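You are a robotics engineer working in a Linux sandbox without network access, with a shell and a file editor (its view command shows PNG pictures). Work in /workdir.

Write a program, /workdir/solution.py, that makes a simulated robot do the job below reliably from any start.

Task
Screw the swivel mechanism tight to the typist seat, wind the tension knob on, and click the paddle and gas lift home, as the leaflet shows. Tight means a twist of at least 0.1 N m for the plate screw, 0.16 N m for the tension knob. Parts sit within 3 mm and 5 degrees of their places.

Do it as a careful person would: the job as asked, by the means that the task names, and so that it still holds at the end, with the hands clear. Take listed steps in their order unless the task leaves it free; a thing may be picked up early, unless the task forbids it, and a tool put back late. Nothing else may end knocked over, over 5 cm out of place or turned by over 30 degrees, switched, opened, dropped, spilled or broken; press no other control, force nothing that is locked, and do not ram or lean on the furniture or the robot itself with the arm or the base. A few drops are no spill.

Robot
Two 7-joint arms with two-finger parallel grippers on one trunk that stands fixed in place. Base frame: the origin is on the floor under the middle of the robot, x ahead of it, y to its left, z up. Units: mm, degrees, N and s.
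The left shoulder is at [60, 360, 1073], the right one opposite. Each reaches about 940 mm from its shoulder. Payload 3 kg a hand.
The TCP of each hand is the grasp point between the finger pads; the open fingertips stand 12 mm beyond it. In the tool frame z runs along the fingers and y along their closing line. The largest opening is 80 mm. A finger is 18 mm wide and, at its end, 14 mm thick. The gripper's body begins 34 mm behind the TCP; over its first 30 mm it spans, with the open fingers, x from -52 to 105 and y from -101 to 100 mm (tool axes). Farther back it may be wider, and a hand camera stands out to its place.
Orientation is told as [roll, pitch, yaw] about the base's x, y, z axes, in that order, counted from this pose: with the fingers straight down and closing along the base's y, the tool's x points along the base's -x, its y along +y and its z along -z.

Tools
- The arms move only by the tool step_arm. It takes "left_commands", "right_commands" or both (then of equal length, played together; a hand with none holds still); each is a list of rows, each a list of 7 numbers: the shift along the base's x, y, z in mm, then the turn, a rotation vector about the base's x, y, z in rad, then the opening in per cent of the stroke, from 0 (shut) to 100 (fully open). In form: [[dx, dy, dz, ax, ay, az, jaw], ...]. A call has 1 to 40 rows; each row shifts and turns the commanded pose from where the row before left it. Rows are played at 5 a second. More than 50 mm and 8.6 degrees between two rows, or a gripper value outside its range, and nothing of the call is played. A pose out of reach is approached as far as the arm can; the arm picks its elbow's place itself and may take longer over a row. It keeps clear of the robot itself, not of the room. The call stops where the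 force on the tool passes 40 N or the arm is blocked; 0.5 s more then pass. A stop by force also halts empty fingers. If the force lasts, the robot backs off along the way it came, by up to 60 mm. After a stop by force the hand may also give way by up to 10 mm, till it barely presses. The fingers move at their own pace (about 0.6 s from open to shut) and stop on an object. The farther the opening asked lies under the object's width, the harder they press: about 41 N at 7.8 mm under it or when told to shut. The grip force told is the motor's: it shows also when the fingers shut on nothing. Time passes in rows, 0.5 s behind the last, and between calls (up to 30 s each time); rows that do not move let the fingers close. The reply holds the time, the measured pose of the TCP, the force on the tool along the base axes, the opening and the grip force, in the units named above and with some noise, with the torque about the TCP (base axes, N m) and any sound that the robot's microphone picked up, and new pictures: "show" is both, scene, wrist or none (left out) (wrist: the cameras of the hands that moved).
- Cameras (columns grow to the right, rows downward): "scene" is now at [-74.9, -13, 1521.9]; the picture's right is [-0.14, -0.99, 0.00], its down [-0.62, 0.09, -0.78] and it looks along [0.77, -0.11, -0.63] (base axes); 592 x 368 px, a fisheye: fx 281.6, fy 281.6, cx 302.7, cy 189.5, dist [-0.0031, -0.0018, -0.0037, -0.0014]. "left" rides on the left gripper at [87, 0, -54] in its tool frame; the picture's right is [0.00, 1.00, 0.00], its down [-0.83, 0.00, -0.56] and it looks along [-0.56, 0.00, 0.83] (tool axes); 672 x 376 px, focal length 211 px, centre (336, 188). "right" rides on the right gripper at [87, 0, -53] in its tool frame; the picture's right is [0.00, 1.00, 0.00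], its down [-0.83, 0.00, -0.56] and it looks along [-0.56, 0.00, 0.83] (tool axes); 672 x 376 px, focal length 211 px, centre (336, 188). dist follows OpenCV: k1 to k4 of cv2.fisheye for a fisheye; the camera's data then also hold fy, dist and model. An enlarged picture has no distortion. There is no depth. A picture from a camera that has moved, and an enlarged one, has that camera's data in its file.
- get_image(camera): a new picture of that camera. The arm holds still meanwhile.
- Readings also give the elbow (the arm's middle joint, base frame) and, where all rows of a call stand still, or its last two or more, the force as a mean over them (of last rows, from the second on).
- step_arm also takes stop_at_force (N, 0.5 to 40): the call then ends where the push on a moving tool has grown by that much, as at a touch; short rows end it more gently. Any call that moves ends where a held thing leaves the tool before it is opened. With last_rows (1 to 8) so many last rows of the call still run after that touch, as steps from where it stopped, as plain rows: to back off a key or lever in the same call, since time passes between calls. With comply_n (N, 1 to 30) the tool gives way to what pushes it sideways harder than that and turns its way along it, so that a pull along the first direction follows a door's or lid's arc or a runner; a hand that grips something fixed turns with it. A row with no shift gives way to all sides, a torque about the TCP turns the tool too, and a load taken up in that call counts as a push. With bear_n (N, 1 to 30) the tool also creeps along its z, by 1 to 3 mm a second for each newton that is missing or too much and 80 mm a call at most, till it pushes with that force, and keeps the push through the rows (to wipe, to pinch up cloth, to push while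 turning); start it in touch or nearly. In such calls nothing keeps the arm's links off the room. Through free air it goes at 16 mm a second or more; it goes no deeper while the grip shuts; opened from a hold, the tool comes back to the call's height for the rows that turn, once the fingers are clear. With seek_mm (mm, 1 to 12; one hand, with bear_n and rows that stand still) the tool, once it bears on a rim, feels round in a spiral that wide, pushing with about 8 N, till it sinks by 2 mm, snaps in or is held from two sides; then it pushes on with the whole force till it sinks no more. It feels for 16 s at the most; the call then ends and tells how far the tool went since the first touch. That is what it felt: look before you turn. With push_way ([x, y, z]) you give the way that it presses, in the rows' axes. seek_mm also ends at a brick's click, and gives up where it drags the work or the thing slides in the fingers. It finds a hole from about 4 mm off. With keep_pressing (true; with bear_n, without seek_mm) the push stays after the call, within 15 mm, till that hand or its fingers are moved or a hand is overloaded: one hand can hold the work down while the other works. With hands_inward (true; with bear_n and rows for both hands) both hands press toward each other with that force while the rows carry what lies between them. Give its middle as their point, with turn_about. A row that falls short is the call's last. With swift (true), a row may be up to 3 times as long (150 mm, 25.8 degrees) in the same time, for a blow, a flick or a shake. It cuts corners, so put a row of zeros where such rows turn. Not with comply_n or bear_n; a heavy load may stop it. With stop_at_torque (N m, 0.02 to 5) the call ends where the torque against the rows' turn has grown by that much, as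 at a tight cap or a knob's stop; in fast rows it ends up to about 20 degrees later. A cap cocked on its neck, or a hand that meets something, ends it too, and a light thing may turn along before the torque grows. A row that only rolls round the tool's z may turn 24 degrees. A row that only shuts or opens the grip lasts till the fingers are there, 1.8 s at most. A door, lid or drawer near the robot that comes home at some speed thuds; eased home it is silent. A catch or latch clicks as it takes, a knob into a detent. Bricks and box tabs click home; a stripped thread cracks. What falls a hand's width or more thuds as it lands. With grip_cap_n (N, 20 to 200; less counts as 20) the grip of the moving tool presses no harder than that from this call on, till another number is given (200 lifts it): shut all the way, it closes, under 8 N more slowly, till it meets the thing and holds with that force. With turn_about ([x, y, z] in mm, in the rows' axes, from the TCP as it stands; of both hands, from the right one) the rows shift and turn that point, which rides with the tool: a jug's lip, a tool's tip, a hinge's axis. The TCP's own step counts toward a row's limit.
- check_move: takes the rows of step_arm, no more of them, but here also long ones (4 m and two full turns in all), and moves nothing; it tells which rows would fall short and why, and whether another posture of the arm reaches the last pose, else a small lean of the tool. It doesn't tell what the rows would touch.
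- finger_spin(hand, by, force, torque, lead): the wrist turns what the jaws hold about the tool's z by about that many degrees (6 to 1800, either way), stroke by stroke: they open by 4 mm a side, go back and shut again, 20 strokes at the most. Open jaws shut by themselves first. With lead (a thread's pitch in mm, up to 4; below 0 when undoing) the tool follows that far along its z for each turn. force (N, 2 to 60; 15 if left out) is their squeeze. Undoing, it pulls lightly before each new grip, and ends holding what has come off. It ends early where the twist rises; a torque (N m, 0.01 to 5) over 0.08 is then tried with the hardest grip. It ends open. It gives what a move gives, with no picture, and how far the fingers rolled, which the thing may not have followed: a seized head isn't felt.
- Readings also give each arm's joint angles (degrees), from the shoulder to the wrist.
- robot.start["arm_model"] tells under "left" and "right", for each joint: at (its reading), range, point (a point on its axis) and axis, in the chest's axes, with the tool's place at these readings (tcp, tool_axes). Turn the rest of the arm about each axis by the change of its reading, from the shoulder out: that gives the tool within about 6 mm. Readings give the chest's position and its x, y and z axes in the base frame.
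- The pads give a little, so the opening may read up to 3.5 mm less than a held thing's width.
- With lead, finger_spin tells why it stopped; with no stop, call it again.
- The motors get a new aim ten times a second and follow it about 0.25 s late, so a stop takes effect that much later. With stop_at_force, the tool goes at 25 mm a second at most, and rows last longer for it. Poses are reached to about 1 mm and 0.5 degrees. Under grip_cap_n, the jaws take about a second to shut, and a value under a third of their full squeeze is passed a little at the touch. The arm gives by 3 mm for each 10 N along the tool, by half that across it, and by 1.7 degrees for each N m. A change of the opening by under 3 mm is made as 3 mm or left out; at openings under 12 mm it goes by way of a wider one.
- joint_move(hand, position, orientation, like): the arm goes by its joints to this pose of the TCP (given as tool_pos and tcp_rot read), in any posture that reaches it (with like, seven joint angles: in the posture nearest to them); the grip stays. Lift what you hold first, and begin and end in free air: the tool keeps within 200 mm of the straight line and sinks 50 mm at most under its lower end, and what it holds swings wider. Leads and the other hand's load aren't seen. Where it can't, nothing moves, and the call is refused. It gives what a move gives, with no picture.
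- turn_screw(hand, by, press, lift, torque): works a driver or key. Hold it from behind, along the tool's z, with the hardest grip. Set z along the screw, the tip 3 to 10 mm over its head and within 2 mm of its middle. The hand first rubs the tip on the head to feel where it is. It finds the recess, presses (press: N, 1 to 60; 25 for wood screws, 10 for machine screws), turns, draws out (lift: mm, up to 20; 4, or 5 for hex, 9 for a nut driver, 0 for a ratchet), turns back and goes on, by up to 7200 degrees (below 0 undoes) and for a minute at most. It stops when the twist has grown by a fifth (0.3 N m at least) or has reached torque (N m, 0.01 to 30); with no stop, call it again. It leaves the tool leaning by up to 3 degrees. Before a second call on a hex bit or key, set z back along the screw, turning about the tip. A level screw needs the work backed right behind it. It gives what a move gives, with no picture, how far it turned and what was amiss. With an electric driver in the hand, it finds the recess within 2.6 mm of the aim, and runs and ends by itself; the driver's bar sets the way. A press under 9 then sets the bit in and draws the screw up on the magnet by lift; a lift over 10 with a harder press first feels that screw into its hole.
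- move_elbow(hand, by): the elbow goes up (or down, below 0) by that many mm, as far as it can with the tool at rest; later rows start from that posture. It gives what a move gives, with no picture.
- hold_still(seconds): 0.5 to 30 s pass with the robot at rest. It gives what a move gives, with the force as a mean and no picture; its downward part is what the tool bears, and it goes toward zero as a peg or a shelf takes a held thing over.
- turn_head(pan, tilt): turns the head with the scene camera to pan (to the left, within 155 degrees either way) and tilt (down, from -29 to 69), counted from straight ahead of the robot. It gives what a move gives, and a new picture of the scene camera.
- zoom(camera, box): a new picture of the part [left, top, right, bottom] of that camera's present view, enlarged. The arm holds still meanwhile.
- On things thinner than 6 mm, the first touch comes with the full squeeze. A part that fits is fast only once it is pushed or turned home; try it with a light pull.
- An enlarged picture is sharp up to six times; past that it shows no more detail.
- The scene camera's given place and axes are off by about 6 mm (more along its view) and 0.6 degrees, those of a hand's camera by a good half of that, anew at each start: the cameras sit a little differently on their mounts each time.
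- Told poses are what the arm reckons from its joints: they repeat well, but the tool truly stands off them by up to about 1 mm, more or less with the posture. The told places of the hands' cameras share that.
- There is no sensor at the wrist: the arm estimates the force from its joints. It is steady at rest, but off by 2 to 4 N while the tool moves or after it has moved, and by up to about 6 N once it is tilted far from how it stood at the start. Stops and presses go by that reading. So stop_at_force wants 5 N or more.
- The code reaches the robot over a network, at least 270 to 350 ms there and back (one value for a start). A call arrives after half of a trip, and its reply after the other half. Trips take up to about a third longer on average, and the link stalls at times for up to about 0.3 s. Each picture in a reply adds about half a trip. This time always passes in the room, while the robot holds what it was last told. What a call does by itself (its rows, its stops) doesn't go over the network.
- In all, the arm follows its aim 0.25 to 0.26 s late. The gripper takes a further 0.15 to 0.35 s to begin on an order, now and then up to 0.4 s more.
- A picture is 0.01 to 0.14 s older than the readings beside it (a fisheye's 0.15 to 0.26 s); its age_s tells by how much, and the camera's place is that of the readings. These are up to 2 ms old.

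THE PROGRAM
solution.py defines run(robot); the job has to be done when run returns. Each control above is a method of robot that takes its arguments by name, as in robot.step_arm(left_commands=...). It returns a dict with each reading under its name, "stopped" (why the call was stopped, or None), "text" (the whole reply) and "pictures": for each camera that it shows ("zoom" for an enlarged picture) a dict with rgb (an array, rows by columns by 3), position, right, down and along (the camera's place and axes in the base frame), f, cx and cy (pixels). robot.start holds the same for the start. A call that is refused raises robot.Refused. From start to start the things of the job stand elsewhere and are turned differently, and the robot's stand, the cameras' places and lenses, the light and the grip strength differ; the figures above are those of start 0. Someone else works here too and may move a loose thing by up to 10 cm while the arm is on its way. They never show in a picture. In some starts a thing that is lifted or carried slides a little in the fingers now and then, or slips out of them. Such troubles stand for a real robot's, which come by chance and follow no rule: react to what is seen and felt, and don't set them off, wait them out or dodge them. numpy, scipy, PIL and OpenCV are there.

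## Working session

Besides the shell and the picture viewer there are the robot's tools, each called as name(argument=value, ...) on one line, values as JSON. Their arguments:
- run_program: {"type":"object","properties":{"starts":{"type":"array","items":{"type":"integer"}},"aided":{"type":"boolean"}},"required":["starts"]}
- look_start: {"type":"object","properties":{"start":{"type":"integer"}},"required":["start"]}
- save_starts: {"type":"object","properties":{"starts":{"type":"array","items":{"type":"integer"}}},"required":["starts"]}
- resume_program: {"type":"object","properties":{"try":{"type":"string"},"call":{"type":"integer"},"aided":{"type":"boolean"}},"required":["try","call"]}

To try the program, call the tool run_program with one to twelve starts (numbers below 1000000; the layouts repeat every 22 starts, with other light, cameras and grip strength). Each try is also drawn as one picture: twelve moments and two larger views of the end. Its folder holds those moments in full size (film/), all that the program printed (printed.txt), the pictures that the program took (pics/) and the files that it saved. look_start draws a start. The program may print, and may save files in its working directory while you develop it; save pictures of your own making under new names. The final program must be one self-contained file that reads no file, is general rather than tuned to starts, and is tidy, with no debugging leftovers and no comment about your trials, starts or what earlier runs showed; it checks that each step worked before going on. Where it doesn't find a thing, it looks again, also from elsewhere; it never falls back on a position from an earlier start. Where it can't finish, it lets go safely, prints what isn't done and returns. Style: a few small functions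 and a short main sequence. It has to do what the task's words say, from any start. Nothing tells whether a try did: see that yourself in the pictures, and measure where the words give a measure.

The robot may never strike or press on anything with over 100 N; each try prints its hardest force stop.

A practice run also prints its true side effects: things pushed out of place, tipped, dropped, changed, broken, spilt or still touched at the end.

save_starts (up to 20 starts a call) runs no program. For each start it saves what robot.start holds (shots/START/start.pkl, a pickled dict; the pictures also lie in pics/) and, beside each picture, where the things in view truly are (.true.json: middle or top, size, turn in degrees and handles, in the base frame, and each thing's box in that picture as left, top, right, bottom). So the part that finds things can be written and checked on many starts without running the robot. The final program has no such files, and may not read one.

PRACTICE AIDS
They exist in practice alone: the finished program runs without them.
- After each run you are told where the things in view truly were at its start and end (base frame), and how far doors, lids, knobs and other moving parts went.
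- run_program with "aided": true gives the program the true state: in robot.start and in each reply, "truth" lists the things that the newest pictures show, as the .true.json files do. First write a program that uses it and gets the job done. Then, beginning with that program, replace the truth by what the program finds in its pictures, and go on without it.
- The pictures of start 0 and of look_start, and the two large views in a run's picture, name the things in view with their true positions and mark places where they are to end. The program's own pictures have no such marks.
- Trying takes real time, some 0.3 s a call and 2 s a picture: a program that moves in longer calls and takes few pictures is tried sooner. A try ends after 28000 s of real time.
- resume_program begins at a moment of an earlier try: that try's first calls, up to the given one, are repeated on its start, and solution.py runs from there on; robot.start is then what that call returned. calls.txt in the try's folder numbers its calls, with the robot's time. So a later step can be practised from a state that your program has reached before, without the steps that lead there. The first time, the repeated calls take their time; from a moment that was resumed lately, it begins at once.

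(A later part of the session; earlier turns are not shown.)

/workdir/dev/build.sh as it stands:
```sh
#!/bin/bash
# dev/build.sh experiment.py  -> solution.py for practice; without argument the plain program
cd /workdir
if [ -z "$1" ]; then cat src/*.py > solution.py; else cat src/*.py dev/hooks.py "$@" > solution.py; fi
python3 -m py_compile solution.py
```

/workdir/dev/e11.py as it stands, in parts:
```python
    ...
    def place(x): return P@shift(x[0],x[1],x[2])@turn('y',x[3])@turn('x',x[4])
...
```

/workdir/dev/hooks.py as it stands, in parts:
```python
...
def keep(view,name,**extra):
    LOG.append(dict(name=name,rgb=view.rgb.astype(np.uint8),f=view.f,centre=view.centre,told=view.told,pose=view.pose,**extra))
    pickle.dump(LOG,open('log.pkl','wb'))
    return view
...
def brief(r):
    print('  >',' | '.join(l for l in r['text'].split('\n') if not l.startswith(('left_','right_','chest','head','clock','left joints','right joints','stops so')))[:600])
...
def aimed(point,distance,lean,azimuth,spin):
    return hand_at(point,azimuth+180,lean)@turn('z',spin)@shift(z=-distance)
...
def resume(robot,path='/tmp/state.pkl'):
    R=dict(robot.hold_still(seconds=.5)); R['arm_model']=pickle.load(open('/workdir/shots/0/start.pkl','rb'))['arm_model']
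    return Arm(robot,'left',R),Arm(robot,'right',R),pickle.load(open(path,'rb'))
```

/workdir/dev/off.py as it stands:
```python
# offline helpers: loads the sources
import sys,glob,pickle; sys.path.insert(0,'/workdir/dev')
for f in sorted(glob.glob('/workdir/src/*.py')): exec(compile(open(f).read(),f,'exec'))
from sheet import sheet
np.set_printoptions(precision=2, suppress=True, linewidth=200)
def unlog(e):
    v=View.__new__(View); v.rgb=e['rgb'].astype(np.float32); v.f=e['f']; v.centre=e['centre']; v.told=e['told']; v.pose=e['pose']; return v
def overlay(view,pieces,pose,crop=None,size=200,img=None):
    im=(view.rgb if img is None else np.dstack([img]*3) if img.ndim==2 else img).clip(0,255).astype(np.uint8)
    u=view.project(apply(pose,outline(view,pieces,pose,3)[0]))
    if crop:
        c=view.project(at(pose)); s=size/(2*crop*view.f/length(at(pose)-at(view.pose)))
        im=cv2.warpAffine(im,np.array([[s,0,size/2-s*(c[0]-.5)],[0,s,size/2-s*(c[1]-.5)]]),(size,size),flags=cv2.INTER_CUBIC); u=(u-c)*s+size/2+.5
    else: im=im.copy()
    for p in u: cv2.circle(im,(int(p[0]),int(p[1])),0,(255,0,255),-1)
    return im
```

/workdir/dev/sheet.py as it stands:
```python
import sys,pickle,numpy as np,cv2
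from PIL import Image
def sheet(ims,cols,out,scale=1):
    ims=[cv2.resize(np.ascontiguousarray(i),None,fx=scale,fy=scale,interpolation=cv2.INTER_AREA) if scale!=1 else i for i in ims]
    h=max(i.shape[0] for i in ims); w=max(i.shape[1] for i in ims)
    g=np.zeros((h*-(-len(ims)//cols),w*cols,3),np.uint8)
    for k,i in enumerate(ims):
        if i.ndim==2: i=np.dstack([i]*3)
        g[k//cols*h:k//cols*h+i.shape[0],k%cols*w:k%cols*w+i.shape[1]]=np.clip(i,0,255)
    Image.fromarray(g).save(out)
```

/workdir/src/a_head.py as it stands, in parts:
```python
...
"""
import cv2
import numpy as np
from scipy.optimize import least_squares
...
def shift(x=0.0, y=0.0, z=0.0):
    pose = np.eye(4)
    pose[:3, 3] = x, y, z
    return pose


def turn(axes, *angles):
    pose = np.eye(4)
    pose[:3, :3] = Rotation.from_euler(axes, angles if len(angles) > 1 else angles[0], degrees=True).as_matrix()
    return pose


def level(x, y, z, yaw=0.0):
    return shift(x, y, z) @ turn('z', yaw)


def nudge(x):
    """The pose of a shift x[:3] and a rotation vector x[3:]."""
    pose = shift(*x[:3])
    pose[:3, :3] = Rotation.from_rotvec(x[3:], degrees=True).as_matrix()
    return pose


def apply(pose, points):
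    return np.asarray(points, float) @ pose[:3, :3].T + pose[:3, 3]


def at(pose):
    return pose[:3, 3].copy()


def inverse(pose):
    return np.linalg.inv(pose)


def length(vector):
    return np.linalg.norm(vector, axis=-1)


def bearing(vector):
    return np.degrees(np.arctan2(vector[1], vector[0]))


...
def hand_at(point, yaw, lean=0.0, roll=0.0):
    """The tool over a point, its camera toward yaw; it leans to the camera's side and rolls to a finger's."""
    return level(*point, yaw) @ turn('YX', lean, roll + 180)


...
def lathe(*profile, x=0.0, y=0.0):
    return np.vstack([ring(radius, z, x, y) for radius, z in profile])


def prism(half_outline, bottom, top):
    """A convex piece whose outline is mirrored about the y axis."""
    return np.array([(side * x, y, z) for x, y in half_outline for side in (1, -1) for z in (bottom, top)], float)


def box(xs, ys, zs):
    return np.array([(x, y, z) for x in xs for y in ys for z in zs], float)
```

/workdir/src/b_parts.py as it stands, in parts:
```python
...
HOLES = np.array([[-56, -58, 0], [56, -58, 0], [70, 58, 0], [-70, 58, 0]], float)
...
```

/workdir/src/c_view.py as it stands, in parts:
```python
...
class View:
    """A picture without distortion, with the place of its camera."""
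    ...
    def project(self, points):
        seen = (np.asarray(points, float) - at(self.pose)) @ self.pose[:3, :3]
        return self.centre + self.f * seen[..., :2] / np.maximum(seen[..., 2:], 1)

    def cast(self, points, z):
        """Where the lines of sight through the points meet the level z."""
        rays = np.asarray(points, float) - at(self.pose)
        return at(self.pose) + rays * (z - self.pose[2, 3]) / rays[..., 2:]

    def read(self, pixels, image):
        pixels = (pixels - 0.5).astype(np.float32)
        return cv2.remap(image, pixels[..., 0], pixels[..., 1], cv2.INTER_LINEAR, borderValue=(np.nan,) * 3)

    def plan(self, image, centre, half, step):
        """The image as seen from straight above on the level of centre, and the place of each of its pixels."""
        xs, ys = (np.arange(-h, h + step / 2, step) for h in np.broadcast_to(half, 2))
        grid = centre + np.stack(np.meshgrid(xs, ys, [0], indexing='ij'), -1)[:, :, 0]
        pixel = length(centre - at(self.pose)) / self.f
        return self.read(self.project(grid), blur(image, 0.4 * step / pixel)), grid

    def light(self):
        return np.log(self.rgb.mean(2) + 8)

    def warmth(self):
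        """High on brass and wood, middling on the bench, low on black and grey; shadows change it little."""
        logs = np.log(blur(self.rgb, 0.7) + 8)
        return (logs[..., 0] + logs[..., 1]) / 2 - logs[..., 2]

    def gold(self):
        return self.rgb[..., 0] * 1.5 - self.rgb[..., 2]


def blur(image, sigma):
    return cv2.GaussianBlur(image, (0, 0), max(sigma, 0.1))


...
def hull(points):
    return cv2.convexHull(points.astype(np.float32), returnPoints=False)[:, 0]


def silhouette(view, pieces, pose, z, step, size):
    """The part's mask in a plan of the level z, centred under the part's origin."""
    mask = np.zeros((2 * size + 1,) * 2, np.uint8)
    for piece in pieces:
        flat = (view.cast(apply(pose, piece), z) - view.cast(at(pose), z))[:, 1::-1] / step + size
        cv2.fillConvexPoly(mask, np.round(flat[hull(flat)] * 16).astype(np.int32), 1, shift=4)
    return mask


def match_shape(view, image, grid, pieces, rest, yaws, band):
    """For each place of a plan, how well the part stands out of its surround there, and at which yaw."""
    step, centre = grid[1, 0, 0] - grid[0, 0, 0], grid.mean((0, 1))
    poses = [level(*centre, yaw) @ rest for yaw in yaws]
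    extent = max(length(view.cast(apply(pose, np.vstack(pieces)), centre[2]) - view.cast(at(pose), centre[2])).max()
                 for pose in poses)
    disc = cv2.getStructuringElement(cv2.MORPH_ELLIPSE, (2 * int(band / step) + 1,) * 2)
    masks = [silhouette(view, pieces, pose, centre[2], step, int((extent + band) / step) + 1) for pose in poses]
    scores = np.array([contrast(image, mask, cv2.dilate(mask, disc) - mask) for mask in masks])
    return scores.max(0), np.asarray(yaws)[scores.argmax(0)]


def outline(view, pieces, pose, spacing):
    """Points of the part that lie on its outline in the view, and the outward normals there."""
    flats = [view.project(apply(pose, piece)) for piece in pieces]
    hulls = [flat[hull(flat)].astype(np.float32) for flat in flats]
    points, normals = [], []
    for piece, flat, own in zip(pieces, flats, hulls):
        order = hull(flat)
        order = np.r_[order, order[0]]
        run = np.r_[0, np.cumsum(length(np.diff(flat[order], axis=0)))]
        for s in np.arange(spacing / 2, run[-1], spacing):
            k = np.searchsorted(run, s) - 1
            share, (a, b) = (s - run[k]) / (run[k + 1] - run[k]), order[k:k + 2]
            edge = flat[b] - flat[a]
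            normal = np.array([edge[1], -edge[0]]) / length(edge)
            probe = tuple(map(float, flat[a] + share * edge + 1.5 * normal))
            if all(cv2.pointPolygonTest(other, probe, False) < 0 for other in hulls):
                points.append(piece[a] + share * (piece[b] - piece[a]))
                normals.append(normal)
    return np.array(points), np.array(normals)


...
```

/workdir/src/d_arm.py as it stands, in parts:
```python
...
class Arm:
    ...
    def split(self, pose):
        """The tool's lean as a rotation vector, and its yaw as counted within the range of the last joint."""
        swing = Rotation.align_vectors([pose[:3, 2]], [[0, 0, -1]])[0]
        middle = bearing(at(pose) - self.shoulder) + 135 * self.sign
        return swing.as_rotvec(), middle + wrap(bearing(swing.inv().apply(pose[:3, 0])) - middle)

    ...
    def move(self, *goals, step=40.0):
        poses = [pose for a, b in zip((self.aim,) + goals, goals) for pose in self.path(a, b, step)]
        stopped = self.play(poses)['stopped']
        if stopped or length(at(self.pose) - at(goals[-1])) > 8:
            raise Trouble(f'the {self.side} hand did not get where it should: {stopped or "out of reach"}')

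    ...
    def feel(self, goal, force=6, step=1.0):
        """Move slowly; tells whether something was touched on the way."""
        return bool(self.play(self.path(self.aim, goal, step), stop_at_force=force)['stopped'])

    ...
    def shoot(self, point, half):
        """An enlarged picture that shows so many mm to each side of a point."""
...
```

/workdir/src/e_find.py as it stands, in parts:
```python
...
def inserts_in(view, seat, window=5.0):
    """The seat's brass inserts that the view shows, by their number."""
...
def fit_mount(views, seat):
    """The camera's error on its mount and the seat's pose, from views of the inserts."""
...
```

View /workdir/my/a.png

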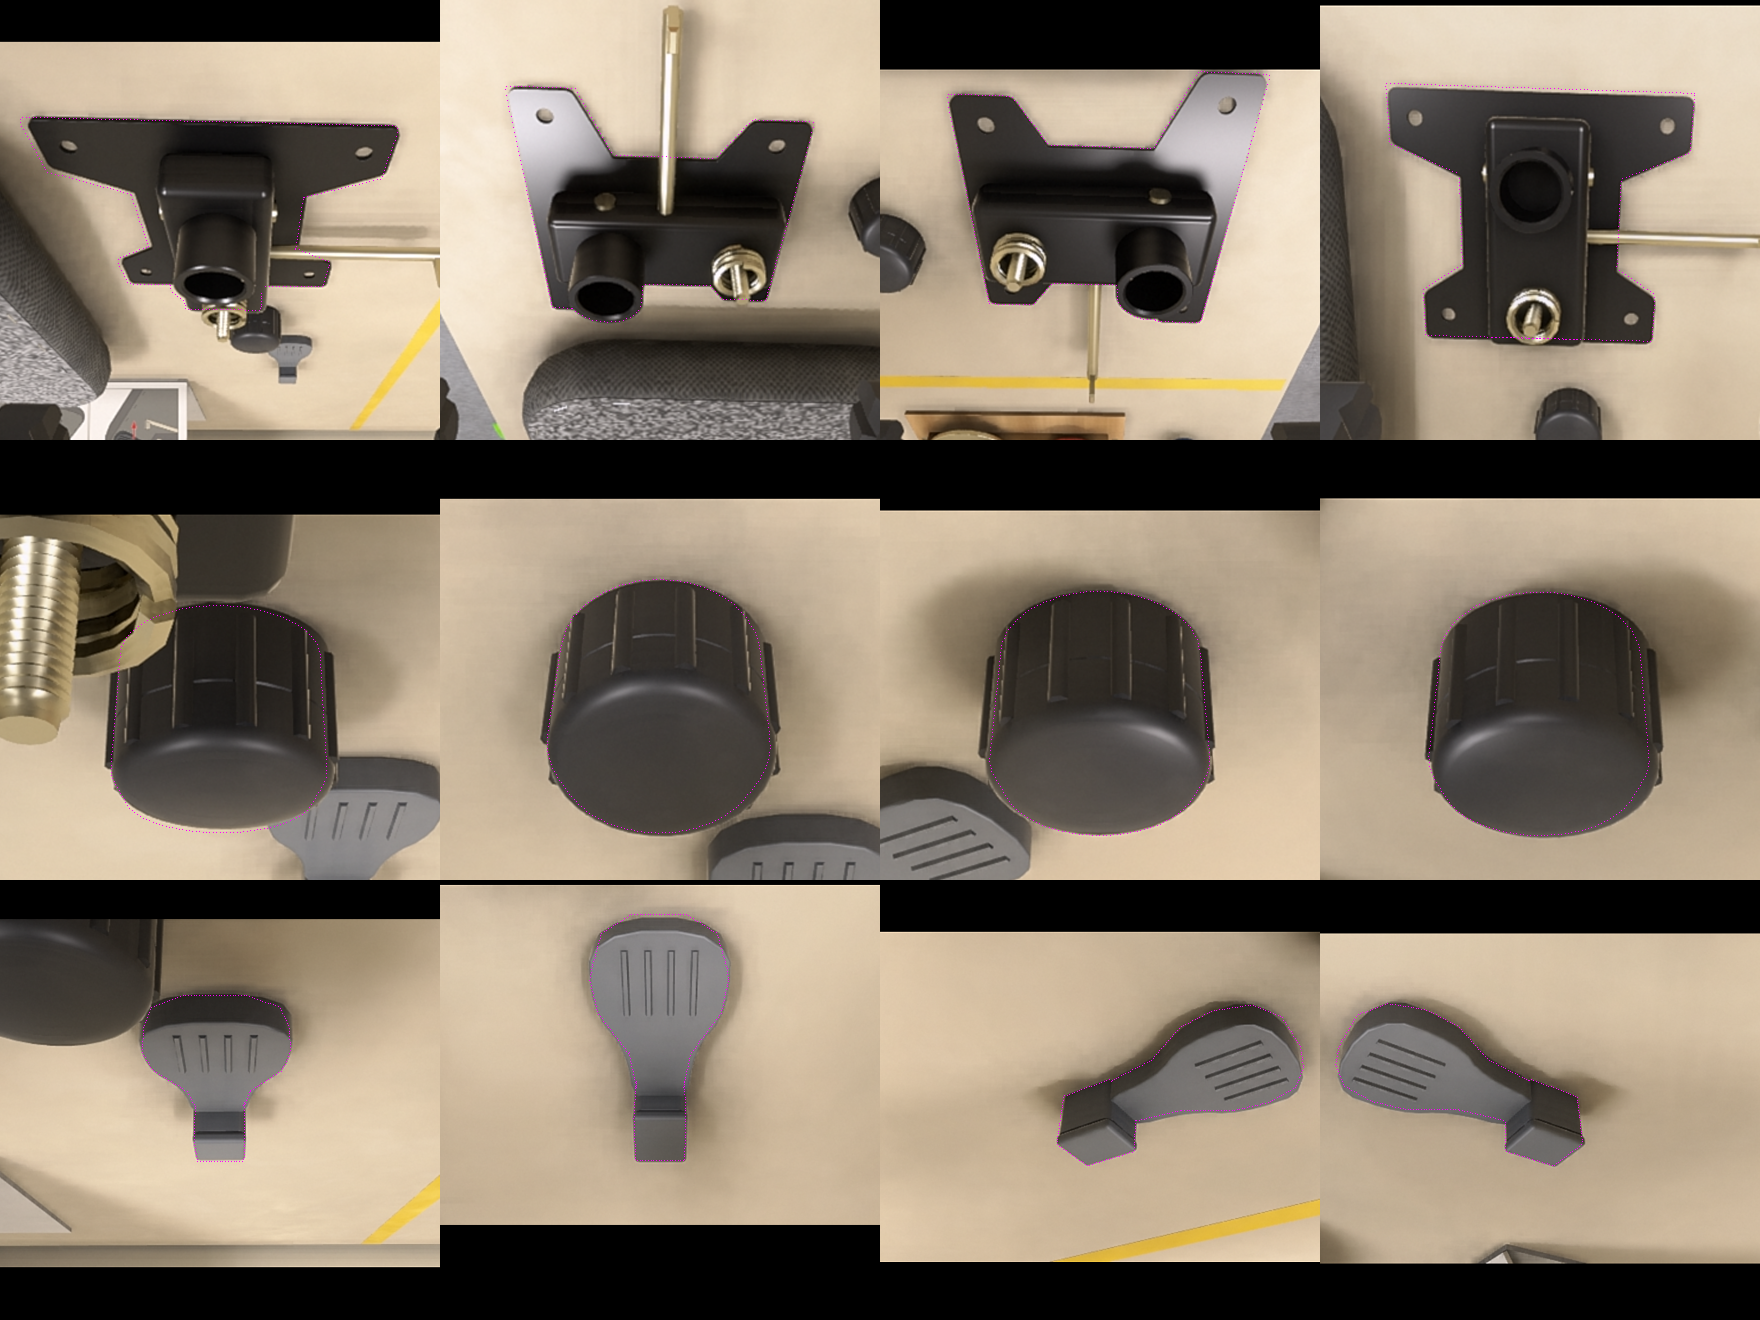

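```bash
cd /workdir; python3 - <<'E'
s=open('src/c_view.py').read()
s=s.replace('''    def gold(self):''','''    def shade(self):
        """High on black and grey things, also where they gleam; low on the bench, also in shadow."""
        return -self.light() - 3 * self.warmth()

    def gold(self):''')
open('src/c_view.py','w').write(s)
E
cat > dev/t3.py <<'E'
exec(open('dev/off.py').read())
L=pickle.load(open('runs/020_start5/log.pkl','rb'))
def shapefit(sights,model,place,p0,x0,windows):
    p,x=np.array(p0,float),np.array(x0,float)
    for w in windows:
        E=[]
        for v,im in sights:
            sc=v.f/length(at(place(x))-at(v.pose)); pts,n=outline(v,model(p),place(x),5); px=v.project(apply(place(x),pts)); st=np.linspace(-w,w,41)*sc
            f=-np.gradient(v.read(px[:,None]+n[:,None]*st[:,None],blur(im,w*sc/8)),axis=1); k=~np.isnan(f).any(1)
            E.append((v,(px+n*st[np.nan_to_num(f).argmax(1)][:,None])[k],sc))
        def res(q):
            out=[]
            for v,e,sc in E:
                ds=[]
                for pc in model(q[:len(p)]):
                    fl=v.project(apply(place(q[len(p):]),pc)); h=fl[hull(fl)]; d=np.roll(h,-1,0)-h; nn=np.c_[d[:,1],-d[:,0]]/np.maximum(length(d),1e-9)[:,None]
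                    ds.append(((e[:,None]-h[None])*nn[None]).sum(2).max(1))
                out.append(np.min(ds,0)/sc)
            return np.r_[np.concatenate(out),.1*(q-np.r_[p,x])]
        r=least_squares(res,np.r_[p,x],loss='cauchy',f_scale=w/5,diff_step=None,x_scale=1,jac='3-point'); p,x=r.x[:len(p)],r.x[len(p):]
    print(p.round(1),x,'med',np.median(abs(r.fun)).round(2)); return p,x
ims=[]
def go(name,model,p0,place,x0,crop,skip=0,w=(4,2,1.5,1)):
    V=[unlog(e) for e in L if e['name']==name][skip:]
    p,x=shapefit([(v,v.shade()) for v in V],model,place,p0,x0,w)
    ims.extend([overlay(V[1],model(p),place(x),crop,400),overlay(V[1],model(p),place(x),crop,400,(V[1].shade()+6.5)*90)])
go('swivel mechanism',lambda p:[prism([(p[0],p[1]),(p[0],p[2]),(p[3],p[4])],0,3),prism([(p[3],p[4]),(p[3],p[5])],0,3),prism([(p[3],p[5]),(p[6],p[7]),(p[6],-p[1])],0,3),prism([(24,58),(24,-62)],3,28),lathe((18.5,28),(18.5,60),y=27)],
   (84,74,42,46,26,-28,70,-44),lambda x:level(*x),(671.76,284.57,742,88.78),130)
go('tension knob',lambda p:[lathe((p[0],0),(p[1],3),(p[1],p[2]),(p[3],p[4]))],(19,20.5,24,17,28.5),lambda x:shift(*x,741),(798,300.3),42,1)
go('lever paddle',lambda p:[prism([(p[0],-p[1]),(p[0],p[1])],0,p[2]),prism([(p[3],10),(p[4],28)],0,p[5]),prism([(p[4],28),(p[6],44),(p[7],56),(p[8],67),(8,p[9])],0,p[5])],(8.5,10,20,7.5,10,8,19,20.5,17,73),lambda x:level(x[0],x[1],741,x[2]),(913,331,90.6),80)
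lift=lambda p:[lathe((p[0],0),(p[1],p[2])),lathe((p[3],p[2]),(p[3],p[4]),(p[5],p[6]))]
pl=lambda x:level(x[0],x[1],765,x[2])@turn('y',90+x[3])@shift(z=-97)
V=[unlog(e) for e in L if e['name']=='short gas lift']
sheet(ims+[overlay(v,lift((14,14,75,25,160,23.5,193)),pl((548,-402,179,1)),None) for v in V[:2]][:0]+[cv2.resize(overlay(v,lift((14,14,75,25,160,23.5,193)),pl((548,-402,179,1)),None),(400,224)) for v in V[:2]],4,'my/a.png')
E
python3 dev/t3.py
```

```text
[ 83.6  73.8  43.6  45.8  26.  -28.6  69.9 -45.1] [671.79 284.69 742.57  88.71] med 0.54
[19.7 21.  23.1 19.  26.7] [798.82 300.63] med 0.14
[ 8.7 10.  19.8  8.1 10.9  9.1 18.7 21.1 18.3 72. ] [912.88 331.14  90.58] med 0.23
```

View /workdir/my/a.png

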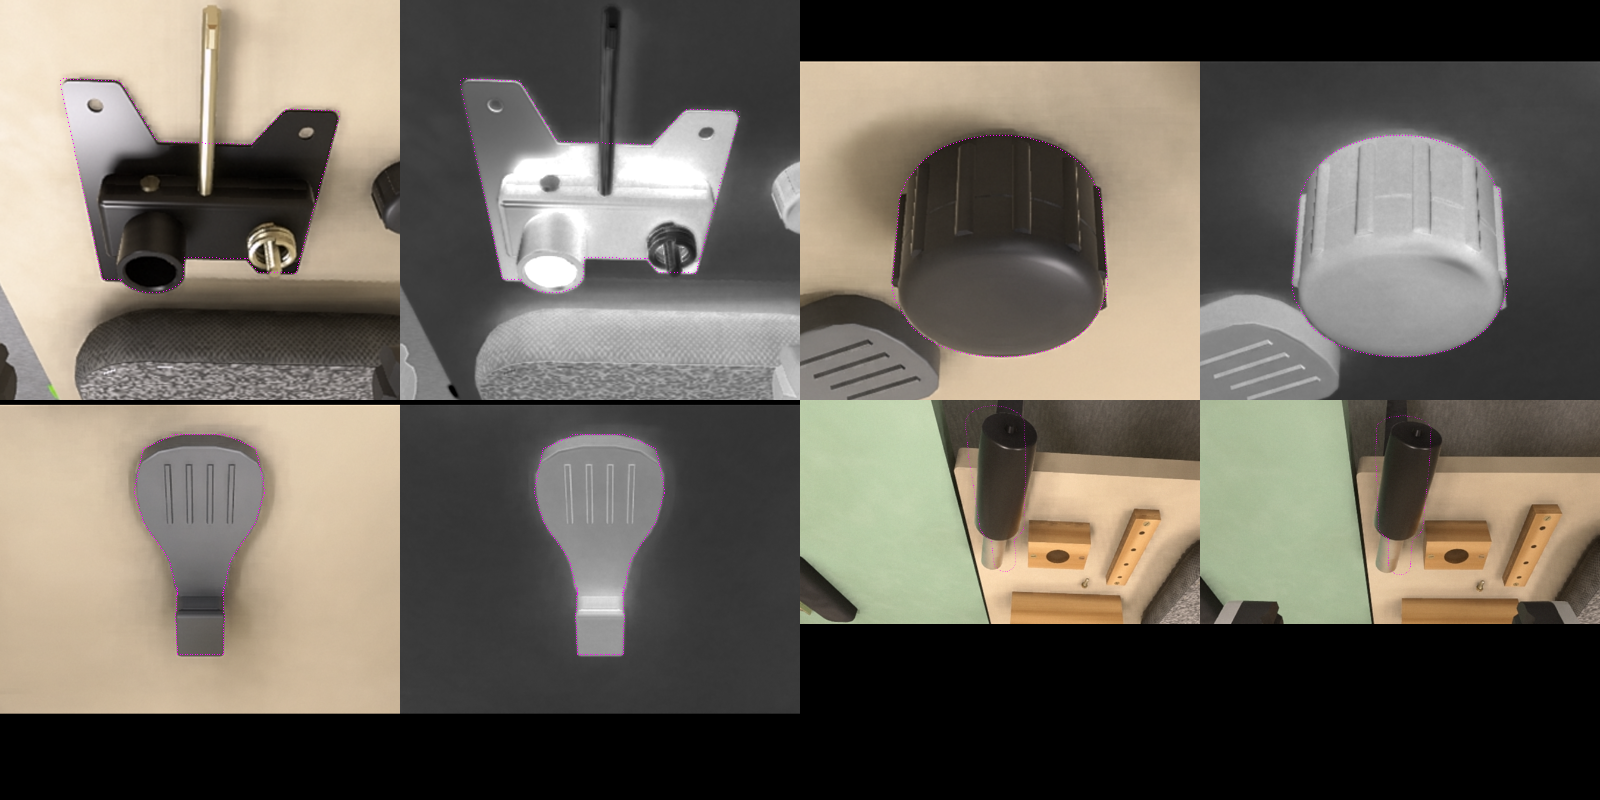

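```bash
cd /workdir; cat > dev/e18.py <<'E'
def run(robot):
    left,right,S=resume(robot,'/tmp/s020.pkl'); seat=S['seat']
    for a in (left,right):
        az=bearing(at(seat)-a.shoulder)
        for dist,ds in ((200,(-130,0,130)),(120,(130,0,-130))):
            for d in ds:
                a.move(aimed(at(seat),dist,20,az,180-135*a.sign-d)); keep(a.shoot(at(seat),105),'spin',side=a.side,tcp=a.pose)
        keep(a.shoot(apply(a.pose,[0,0,3]),30),'fingers',side=a.side,tcp=a.pose,w=a.width)
        for r in (0,-60):
            p=at(seat)+r*np.array([np.cos(np.radians(az)),np.sin(np.radians(az)),0])
            g=hand_at(p+[0,0,12],az+180)
            a.opening=20
            a.move(shift(z=30)@g,shift(z=7)@g); f0=a.force; print(a.feel(shift(z=-7)@g),at(a.pose),a.force-f0,a.readings['clock']); brief(a.readings)
            if r==0: keep(a.shoot(apply(a.pose,[0,0,3]),30),'fingers',side=a.side,tcp=a.pose,w=a.width)
            a.move(shift(z=30)@g)
        a.move(shift(z=150)@g,hand_at((350,450*a.sign,1150),180))
E
dev/build.sh dev/e18.py
```

```text
(no output)
```

resume_program(try="020_start5", call=67, aided=true)

```text
start 5: the program ran to its end; ended at 264 s after 43 calls; force stops 0; side effects: none; picture: runs/021_start5/film.png
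truly, at the start (base frame, mm): typist seat middle [731.0, 9.0, 767.0], turned -90.0 degrees; swivel mechanism middle [675.0, 309.0, 770.0], turned 88.0 degrees; plate screw middle [533.0, -99.0, 744.0], turned -14.0 degrees; plate screw middle [550.0, -60.0, 744.0], turned 91.0 degrees; plate screw middle [648.0, -421.0, 744.0], turned -150.0 degrees; plate screw middle [726.0, -280.0, 744.0], turned 167.0 degrees; tension knob middle [801.0, 301.0, 754.0], turned -42.0 degrees; lever paddle middle [885.0, 331.0, 750.0], turned -180.0 degrees; short gas lift middle [547.0, -404.0, 765.0], turned 89.0 degrees; electric cross screwdriver middle [805.0, -263.0, 899.0], turned -90.0 degrees; way bar (green end pushed in: it drives in; red: o middle [800.0, -263.0, 848.0], slid to 5.0 (shut -5.0, open 5.0); cross screwdriver middle [805.0, -348.0, 841.0], turned -90.0 degrees; electric cross screwdriver shaft middle [806.0, -263.0, 795.0], turned to -0.0 degrees (shut 0.0, open 360.0)
truly, at the end (base frame, mm): typist seat middle [731.0, 9.0, 767.0], turned -90.0 degrees; swivel mechanism middle [675.0, 309.0, 770.0], turned 88.0 degrees; plate screw middle [533.0, -99.0, 744.0], turned -14.0 degrees; plate screw middle [550.0, -60.0, 744.0], turned 91.0 degrees; plate screw middle [648.0, -421.0, 744.0], turned -150.0 degrees; plate screw middle [726.0, -280.0, 744.0], turned 167.0 degrees; tension knob middle [801.0, 301.0, 754.0], turned -42.0 degrees; lever paddle middle [885.0, 331.0, 750.0], turned -180.0 degrees; short gas lift middle [547.0, -404.0, 765.0], turned 89.0 degrees
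truly, parts that move: way bar (green end pushed in: it drives in; red: o slides from -5 (shut) to 5 (open) mm: 5 at the start, 5 to 5 on the way, 5 at the end; electric cross screwdriver shaft turns from 0 (shut) to 360 (open) degrees: -0 at the start, -0 to -0 on the way, -0 at the end
True [732.6  10.7 806.1] [-1.1  0.2 -0.4] 205.2
  > stopped in row 14 (left hand): the force on the tool changed by as much as was asked; the commanded pose now lies on the row's line, as far along as the tool got
True [679.5  38.3 806.5] [0.6 1.1 0.6] 211.9
  > stopped in row 11 (left hand): the force on the tool changed by as much as was asked; the commanded pose now lies on the row's line, as far along as the tool got
True [732.3  10.  807.2] [-1.5  0.6 -0.3] 251.9
  > stopped in row 12 (right hand): the force on the tool changed by as much as was asked; the commanded pose now lies on the row's line, as far along as the tool got
True [679.1 -17.9 807.4] [-0.8 -1.6  1.8] 258.1
  > stopped in row 11 (right hand): the force on the tool changed by as much as was asked; the commanded pose now lies on the row's line, as far along as the tool got
```

```bash
cd /workdir; cat > dev/t4.py <<'E'
exec(open('dev/off.py').read())
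L=pickle.load(open('runs/021_start5/log.pkl','rb')); S=pickle.load(open('/tmp/s020.pkl','rb')); seat=S['seat']
ims=[]
for side,ztouch in (('left',793.7),('right',794.8)):
    V=[unlog(e) for e in L if e['name']=='spin' and e['side']==side]
    for v in V: v.pose=v.told
    sights=[(v,k,v.project(c)) for v in V for k,c in inserts_in(v,seat,12).items()]
    print(side,len(sights))
    M={}
    for mode in ('free','z','z+tilt','z+f'):
        def misses(x):
            for v in V: v.pose=v.told@nudge(x[:6])
            P=seat@level(*x[6:10])@(nudge([0,0,0,*x[10:12],0]) if 'tilt' in mode else np.eye(4)); H=apply(P,HOLES)
            k_=1+x[12]/100 if 'f' in mode.split('+') else 1
            full=lambda v,p: p
            r=np.concatenate([(v.project(apply(v.pose,apply(inverse(v.pose),H[k])*[k_,k_,1]))-px)*length(H[k]-at(v.pose))/v.f for v,k,px in sights])
            return np.r_[r,(P[2,3]-ztouch)*(0 if mode=='free' else 3),.001*x]
        f=least_squares(misses,np.zeros(13),loss='cauchy',f_scale=.3); x=f.x
        print('  ',mode,x[:6],at(seat@level(*x[6:10])),x[9:],'res',np.median(abs(f.fun[:-14])).round(3),abs(f.fun).max().round(2)); M[mode]=nudge(x[:6])
    e=[e for e in L if e['name']=='fingers' and e['side']==side][1]; v=unlog(e); im=e['rgb'].copy()
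    for m,c in ((S[side],(255,0,0)),(M['z'],(0,255,0)),(M['z+tilt'],(0,128,255))):
        v.pose=v.told@m
        for p in box((9,-9),(e['w']/2,-e['w']/2),(12.5,-6)):
            u=v.project(apply(e['tcp'],p)); cv2.drawMarker(im,(int(u[0]),int(u[1])),c,cv2.MARKER_CROSS,9)
    ims.append(im)
sheet(ims,2,'my/a.png',1.3)
E
python3 dev/t4.py
```

```text
left 18
   free [  3.18 -10.14  21.49   0.32  -0.11   0.14] [736.03   6.98 771.97] [-0.29  0.    0.    0.  ] res 0.147 0.67
   z [ 3.31  2.83  2.39  0.32 -0.12  0.11] [728.98  10.62 793.7 ] [-0.26  0.    0.    0.  ] res 0.144 0.65
   z+tilt [11.27  3.52  2.88  0.34 -3.21  4.69] [729.02  10.79 793.7 ] [-5.42  0.66  1.82  0.  ] res 0.13 0.53
   z+f [ 3.36  2.74  2.91  0.3  -0.13  0.09] [728.98  10.6  793.7 ] [-0.24  0.    0.   -0.25] res 0.162 0.69
right 18
   free [-0.14  3.65 -7.4  -0.02  0.31 -0.3 ] [730.23   9.31 800.99] [0.17 0.   0.   0.  ] res 0.062 0.24
   z [-0.06 -0.1  -1.96 -0.03  0.3  -0.32] [732.21  10.4  794.8 ] [0.18 0.   0.   0.  ] res 0.061 0.26
   z+tilt [-4.29 -0.03 -1.95 -0.04  1.89 -2.72] [732.22  10.32 794.8 ] [ 2.9   0.51 -0.84  0.  ] res 0.056 0.24
   z+f [-0.06 -0.1  -1.97 -0.03  0.3  -0.32] [732.21  10.4  794.8 ] [ 0.18 -0.    0.    0.  ] res 0.062 0.26
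```

View /workdir/my/a.png

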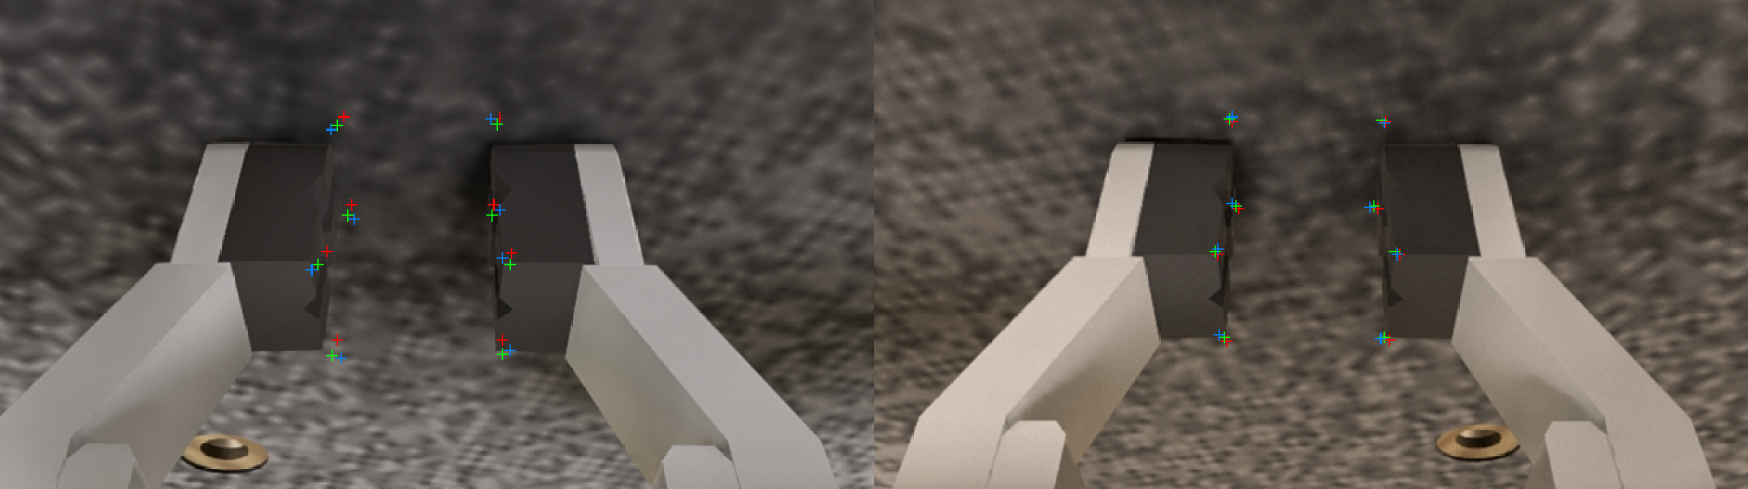

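```bash
cd /workdir; python3 - <<'E'
s=open('src/a_head.py').read()
s=s.replace('import cv2\n','from collections import namedtuple\nfrom itertools import product\n\nimport cv2\n')
open('src/a_head.py','w').write(s)
E
cat > src/b_parts.py <<'E'


# ---------------------------------------------------------------- the parts, each in its own frame

# pieces: convex point sets that make up the outline; rests: the ways it lies on a level; grain: its finest detail
Part = namedtuple('Part', 'name pieces rests grain')

SEAT_HALF, SEAT_HEIGHT = np.array([175.0, 162.0]), 55.0
HOLES = np.array([[-56, -58, 0], [56, -58, 0], [70, 58, 0], [-70, 58, 0]], float)
PLATE, STUD, SOCKET, TAB = 3.0, np.array([0, -42, 58.0]), np.array([0, 27, 60.0]), np.array([127, -2, 38.0])
SCREW_TIP, DRIVER_TIP = np.array([0, 0, -14.7]), np.array([0, 0, -220.0])

MECHANISM = Part('mechanism', [prism([(84, 74), (84, 44), (46, 26)], 0, PLATE), prism([(46, 26), (46, -29)], 0, PLATE),
                               prism([(46, -29), (70, -45), (70, -74)], 0, PLATE), prism([(24, 58), (24, -62)], 3, 28),
                               lathe((18.5, 28), (18.5, 60), y=27), box((25, 130), (-5.5, 1.5), (16, 18))],
                 [shift()], 2.0)
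SCREW = Part('screw', [lathe((5.25, -2), (5.25, 2), (3.9, 3.1)), lathe((2.1, -14.7), (2.9, -13.7), (2.9, -2))],
             [shift(z=5.2) @ turn('y', 78)], 0.4)
KNOB = Part('knob', [lathe((19.7, 0), (20.7, 3), (20.7, 23), (19, 27))], [shift()], 1.2)
PADDLE = Part('paddle', [prism([(8.7, -10), (8.7, 10)], 0, 20), prism([(8.1, 10), (10.9, 28)], 0, 9),
                         prism([(10.9, 28), (18.7, 44), (21.1, 56), (18.3, 67), (8, 72)], 0, 9)], [shift()], 1.2)
LIFT = Part('gas lift', [lathe((13.5, -120), (14, -45)), lathe((25, -45), (25, 40), (23.5, 73))],
            [shift(z=25) @ turn('y', 90), shift(z=120), shift(z=73) @ turn('y', 180)], 2.0)
DRIVER = Part('driver', [box((-21, 21), (-21, 21), (-134, 0))], [shift(z=226)], 1.2)
E
python3 - <<'E'
s=open('/workdir/src/c_view.py').read()
a=s.index('def match_shape'); b=s.index('def outline')
s=s[:a]+'''def edge_field(image, sigma):
    """Edge directions as complex numbers of twice their angle, whichever side is the brighter."""
    down, across = np.gradient(blur(image, sigma).reshape(*image.shape[:2], -1), axis=(0, 1))
    return np.nan_to_num(((down + 1j * across) ** 2).sum(2))


def match_shape(view, part, rest, centre, reach):
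    """Poses of the part, resting on the level of centre, that fit the edges in the view, each with its score."""
    points, step = apply(rest, np.vstack(part.pieces)), part.grain
    middle = centre + [0, 0, rest[2, 3] or points[:, 2].mean()]
    poses = [level(*centre, yaw) @ rest for yaw in range(0, 360, 6 if np.ptp(length(points[:, :2])) > 3 else 360)]
    extent = max(length(view.cast(apply(pose, np.vstack(part.pieces)), middle[2]) - middle).max() for pose in poses)
    image, grid = view.plan(view.colours(), middle, reach + extent, step)
    field = edge_field(image, 1.2)
    field /= abs(field) + 4 * np.median(abs(field[field != 0])) + 1e-4
    scores = []
    for pose in poses:
        kernel = edge_field(silhouette(view, part.pieces, pose, middle, step, int(extent / step) + 5), 1.2)
        scores.append(sum(cv2.filter2D(take(field), -1, take(kernel), borderType=cv2.BORDER_CONSTANT)
                          for take in (np.real, np.imag)) / abs(kernel).sum())
    best, which = np.max(scores, 0), np.argmax(scores, 0)
    peaks = (best == cv2.dilate(best, np.ones((15, 15)))) & (abs(grid - middle).max(2) <= reach)
    return sorted(((score, shift(*spot - middle) @ poses[k]) for score, spot, k in
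                   zip(best[peaks], grid[peaks], which[peaks])), key=lambda match: -match[0])


'''+s[b:]
a=s.index('def silhouette'); b=s.index('def edge_field')
s=s[:a]+'''def silhouette(view, pieces, pose, middle, step, size):
    """The part's mask in a plan around middle."""
    mask = np.zeros((2 * size + 1,) * 2, np.float32)
    for piece in pieces:
        flat = (view.cast(apply(pose, piece), middle[2]) - middle)[:, 1::-1] / step + size
        cv2.fillConvexPoly(mask, np.round(flat[hull(flat)] * 16).astype(np.int32), 1, shift=4)
    return mask


'''+s[b:]
s=s.replace('''    def gold(self):''','''    def colours(self):
        """Brightness and two hues, scaled so that their edges count alike."""
        logs = np.log(self.rgb + 12)
        return logs @ np.array([[1 / 3, 1.5, 2], [1 / 3, 1.5, -2], [1 / 3, -3, 0]], np.float32)

    def gold(self):''')
open('/workdir/src/c_view.py','w').write(s)
E
cat > dev/t5.py <<'E'
exec(open('dev/off.py').read())
import time
ims=[]
for run in ('012_start0','012_start8','012_start9'):
    S=pickle.load(open(f'runs/{run}/shots.pkl','rb'))
    for part,name,views,reach in ((MECHANISM,'swivel mechanism',('left',),120),(KNOB,'tension knob',('left',),150),(PADDLE,'lever paddle',('left',),150),(LIFT,'short gas lift',('right',),120),(SCREW,'plate screw',('right',),70)):
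        for p in sorted({tuple(t['centre']) for s in S for t in s['truth'] if t['name']==name}):
            p=np.array(p); p[2]=740
            V=[View(s['pic']) for s in S if s['name'] in views]
            v=min(V,key=lambda v:(abs(v.project(p)-[336,188])/[336,188]).max())
            t0=time.time(); M=match_shape(v,part,part.rests[0],p+[reach*.4,reach*.3,0],reach)
            print(run,part.name,[(round(float(s),2),int(length(at(P)[:2]-p[:2]))) for s,P in M[:4]],round(time.time()-t0,1))
            ims.append(overlay(v,part.pieces,M[0][1],{'screw':20,'knob':50,'paddle':90}.get(part.name,150),200))
sheet(ims,8,'my/a.png')
E
python3 dev/t5.py
```

```text
012_start0 mechanism [(0.67, 24), (0.27, 86), (0.25, 65), (0.24, 67)] 0.6
012_start0 knob [(0.78, 5), (0.56, 126), (0.33, 159), (0.32, 169)] 0.0
012_start0 paddle [(0.89, 27), (0.62, 111), (0.58, 139), (0.51, 123)] 1.1
012_start0 gas lift [(0.46, 21), (0.4, 26), (0.33, 77), (0.32, 36)] 0.5
012_start0 screw [(0.82, 4), (0.6, 7), (0.57, 38), (0.43, 42)] 1.9
012_start0 screw [(0.89, 4), (0.5, 7), (0.38, 59), (0.38, 14)] 1.8
012_start0 screw [(0.87, 4), (0.85, 97), (0.53, 108), (0.49, 7)] 1.8
012_start0 screw [(0.8, 7), (0.55, 90), (0.49, 98), (0.49, 6)] 1.8
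012_start8 mechanism [(0.7, 28), (0.32, 158), (0.3, 217), (0.29, 176)] 0.7
012_start8 knob [(0.86, 7), (0.68, 83), (0.4, 116), (0.38, 111)] 0.0
012_start8 paddle [(0.89, 26), (0.48, 34), (0.47, 96), (0.46, 105)] 1.0
012_start8 gas lift [(0.32, 66), (0.28, 32), (0.28, 84), (0.27, 48)] 0.5
012_start8 screw [(0.88, 9), (0.49, 7), (0.45, 2), (0.4, 93)] 1.9
012_start8 screw [(0.82, 4), (0.56, 48), (0.51, 6), (0.5, 8)] 1.8
012_start8 screw [(0.93, 69), (0.84, 3), (0.53, 7), (0.51, 79)] 1.9
012_start8 screw [(0.9, 6), (0.53, 45), (0.5, 74), (0.49, 89)] 1.8
012_start9 mechanism [(0.69, 17), (0.38, 124), (0.33, 85), (0.31, 73)] 0.6
012_start9 knob [(0.81, 2), (0.42, 131), (0.33, 96), (0.32, 46)] 0.0
012_start9 paddle [(0.87, 29), (0.49, 28), (0.44, 96), (0.4, 115)] 1.0
012_start9 gas lift [(0.28, 71), (0.22, 27), (0.21, 68), (0.2, 69)] 0.5
012_start9 screw [(0.83, 71), (0.78, 6), (0.46, 5), (0.44, 63)] 1.9
012_start9 screw [(0.81, 7), (0.5, 30), (0.42, 18), (0.42, 41)] 1.8
012_start9 screw [(0.82, 46), (0.68, 7), (0.47, 58), (0.43, 4)] 1.9
012_start9 screw [(0.75, 8), (0.41, 4), (0.4, 8), (0.34, 69)] 1.9
```

View /workdir/my/a.png

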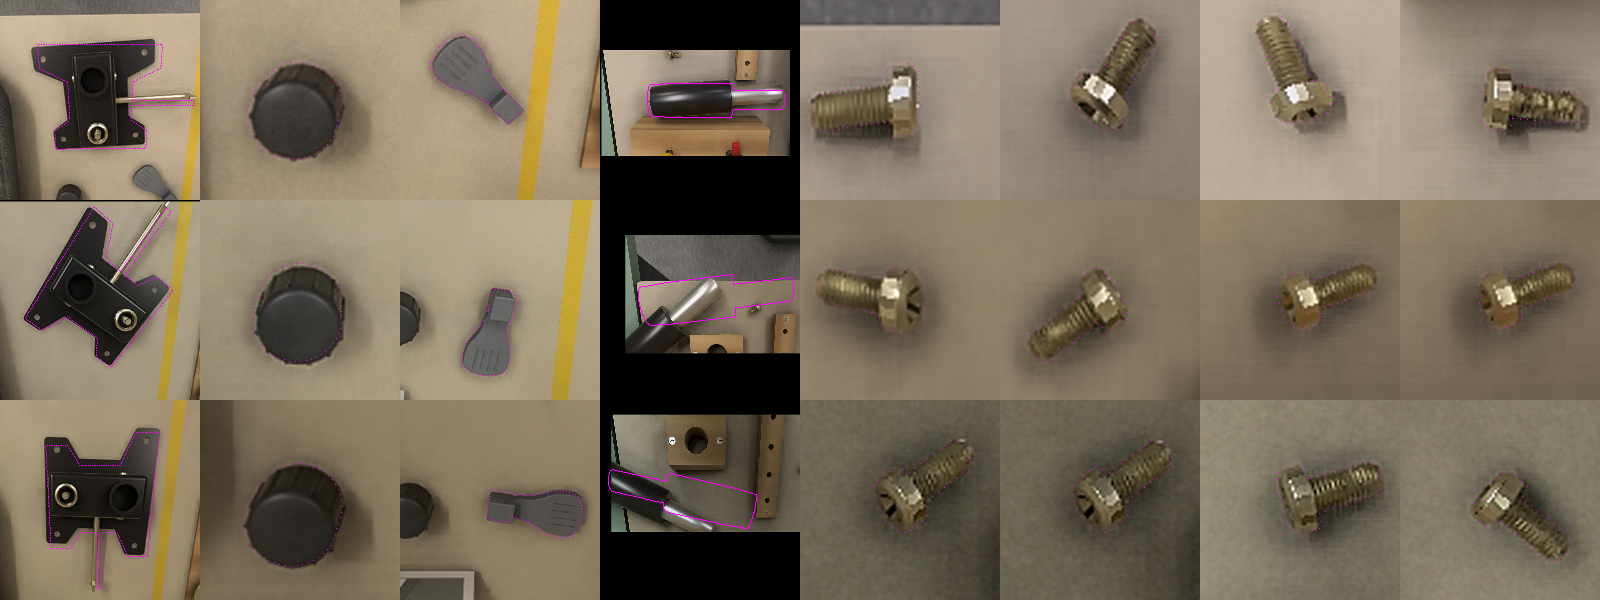

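```bash
cd /workdir; cat dev/e8.py | head -30; cat > dev/t6.py <<'E'
src=open('dev/t3.py').read(); exec(src[:src.index('ims=[]')])
S=pickle.load(open('runs/012_start0/shots.pkl','rb'))
m,seat,e=fit_mount([View(s['pic']) for s in S if s['name']=='seat' and s['hand']=='right'],level(781,-90,795,-90))
V=[View(S[i]['pic'],m) for i in (21,22)]
lift=lambda p:[lathe((p[0],p[1]),(p[2],p[1]+30),(p[2],-45)),lathe((p[3],-45),(p[3],p[4]),(p[5],p[6]))]
pl=lambda x:level(x[0],x[1],765,x[2])@turn('y',90)
p,x=shapefit([(V[1],V[1].shade())],lift,pl,(13.5,-120,14,25,40,23.5,73),(786,-404,-88),(6,4,2,1.5))
ims=[overlay(V[1],lift(p),pl(x),None)]
L=pickle.load(open('runs/018_start0/log.pkl','rb')); v=unlog(L[2]); 
for z in (790,795,800,805,810):
    print(z,v.project([855.3,-360,z]))
r=lambda u:at(v.pose)+v.pose[:3,:3]@np.r_[(np.array(u)-v.centre)/v.f,1]
for z in (790,800): print(v.cast(np.array([r((332,195)),r((517,65)),r((484,299))]),z))
v=V[1]; im=v.rgb.astype(np.uint8).copy()
for z,c in ((790,(255,0,0)),(800,(0,255,0)),(740,(0,0,255))):
    for q in box((855.3-34,),(-360+52,-360-138),(z,)): u=v.project(q); cv2.drawMarker(im,(int(u[0]),int(u[1])),c,cv2.MARKER_CROSS,9)
sheet(ims+[im],2,'my/a.png')
E
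python3 dev/t6.py
```

```text
def run(robot):
    b=Bot(robot); h='right'
    cmd=b.pose(h)[0]
    def mv(ds):
        nonlocal cmd
        b.rows(h,[[*d,0,0,0,100] for d in ds]); cmd=cmd+np.sum(ds,0)
        return b.pose(h)[0]-cmd
    d=np.array([620,-320,860])-cmd
    print(mv([d/10]*10).round(1))
    rng=np.random.default_rng(0)
    np.set_printoptions(linewidth=200,suppress=True)
    def trial(name,f,n=10):
        E=np.array([f() for _ in range(n)]); print(name,'mean',E.mean(0).round(2),'sd',E.std(0).round(2)); print('   ',E[:6].round(1).tolist())
    z=np.array([0,0,1.])
    def a():
        d=rng.normal(size=3)*10; return mv([d,0*d,-d])
    trial('random 10mm',a)
    trial('from above 10',lambda: mv([10*z,0*z,-10*z]))
    trial('from above slow',lambda: mv([6*z,0*z]+[-z]*6))
    def c():
        d=rng.normal(size=3)*10; return mv([d,0*d,-d]+[0*d]*8)
    trial('wait',c)
    def w():
        d=rng.normal(size=3)*10; return mv([d,0*d,-d,2*z,-3.5*z,2.5*z,-1.5*z,.5*z])
    trial('wiggle',w)
    x=np.array([1.,0,0])
    print([(mv([.2*x])+.2*(k+1)*x).round(1).tolist() for k in range(12)])
    print([(mv([-.2*x])+(2.4-.2*(k+1))*x).round(1).tolist() for k in range(12)])
[  14.4 -122.    12.5   26.8  -31.2   22.4   68.5] [ 789.04 -404.54  -88.15] med 0.26
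790 [334.91 166.04]
795 [334.81 171.89]
800 [334.71 177.89]
805 [334.61 184.06]
810 [334.5 190.4]
[[ 864.41 -361.11  790.  ]
 [ 827.1  -304.24  790.  ]
 [ 901.85 -304.26  790.  ]]
[[ 860.54 -360.96  800.  ]
 [ 824.59 -306.16  800.  ]
 [ 896.62 -306.17  800.  ]]
```

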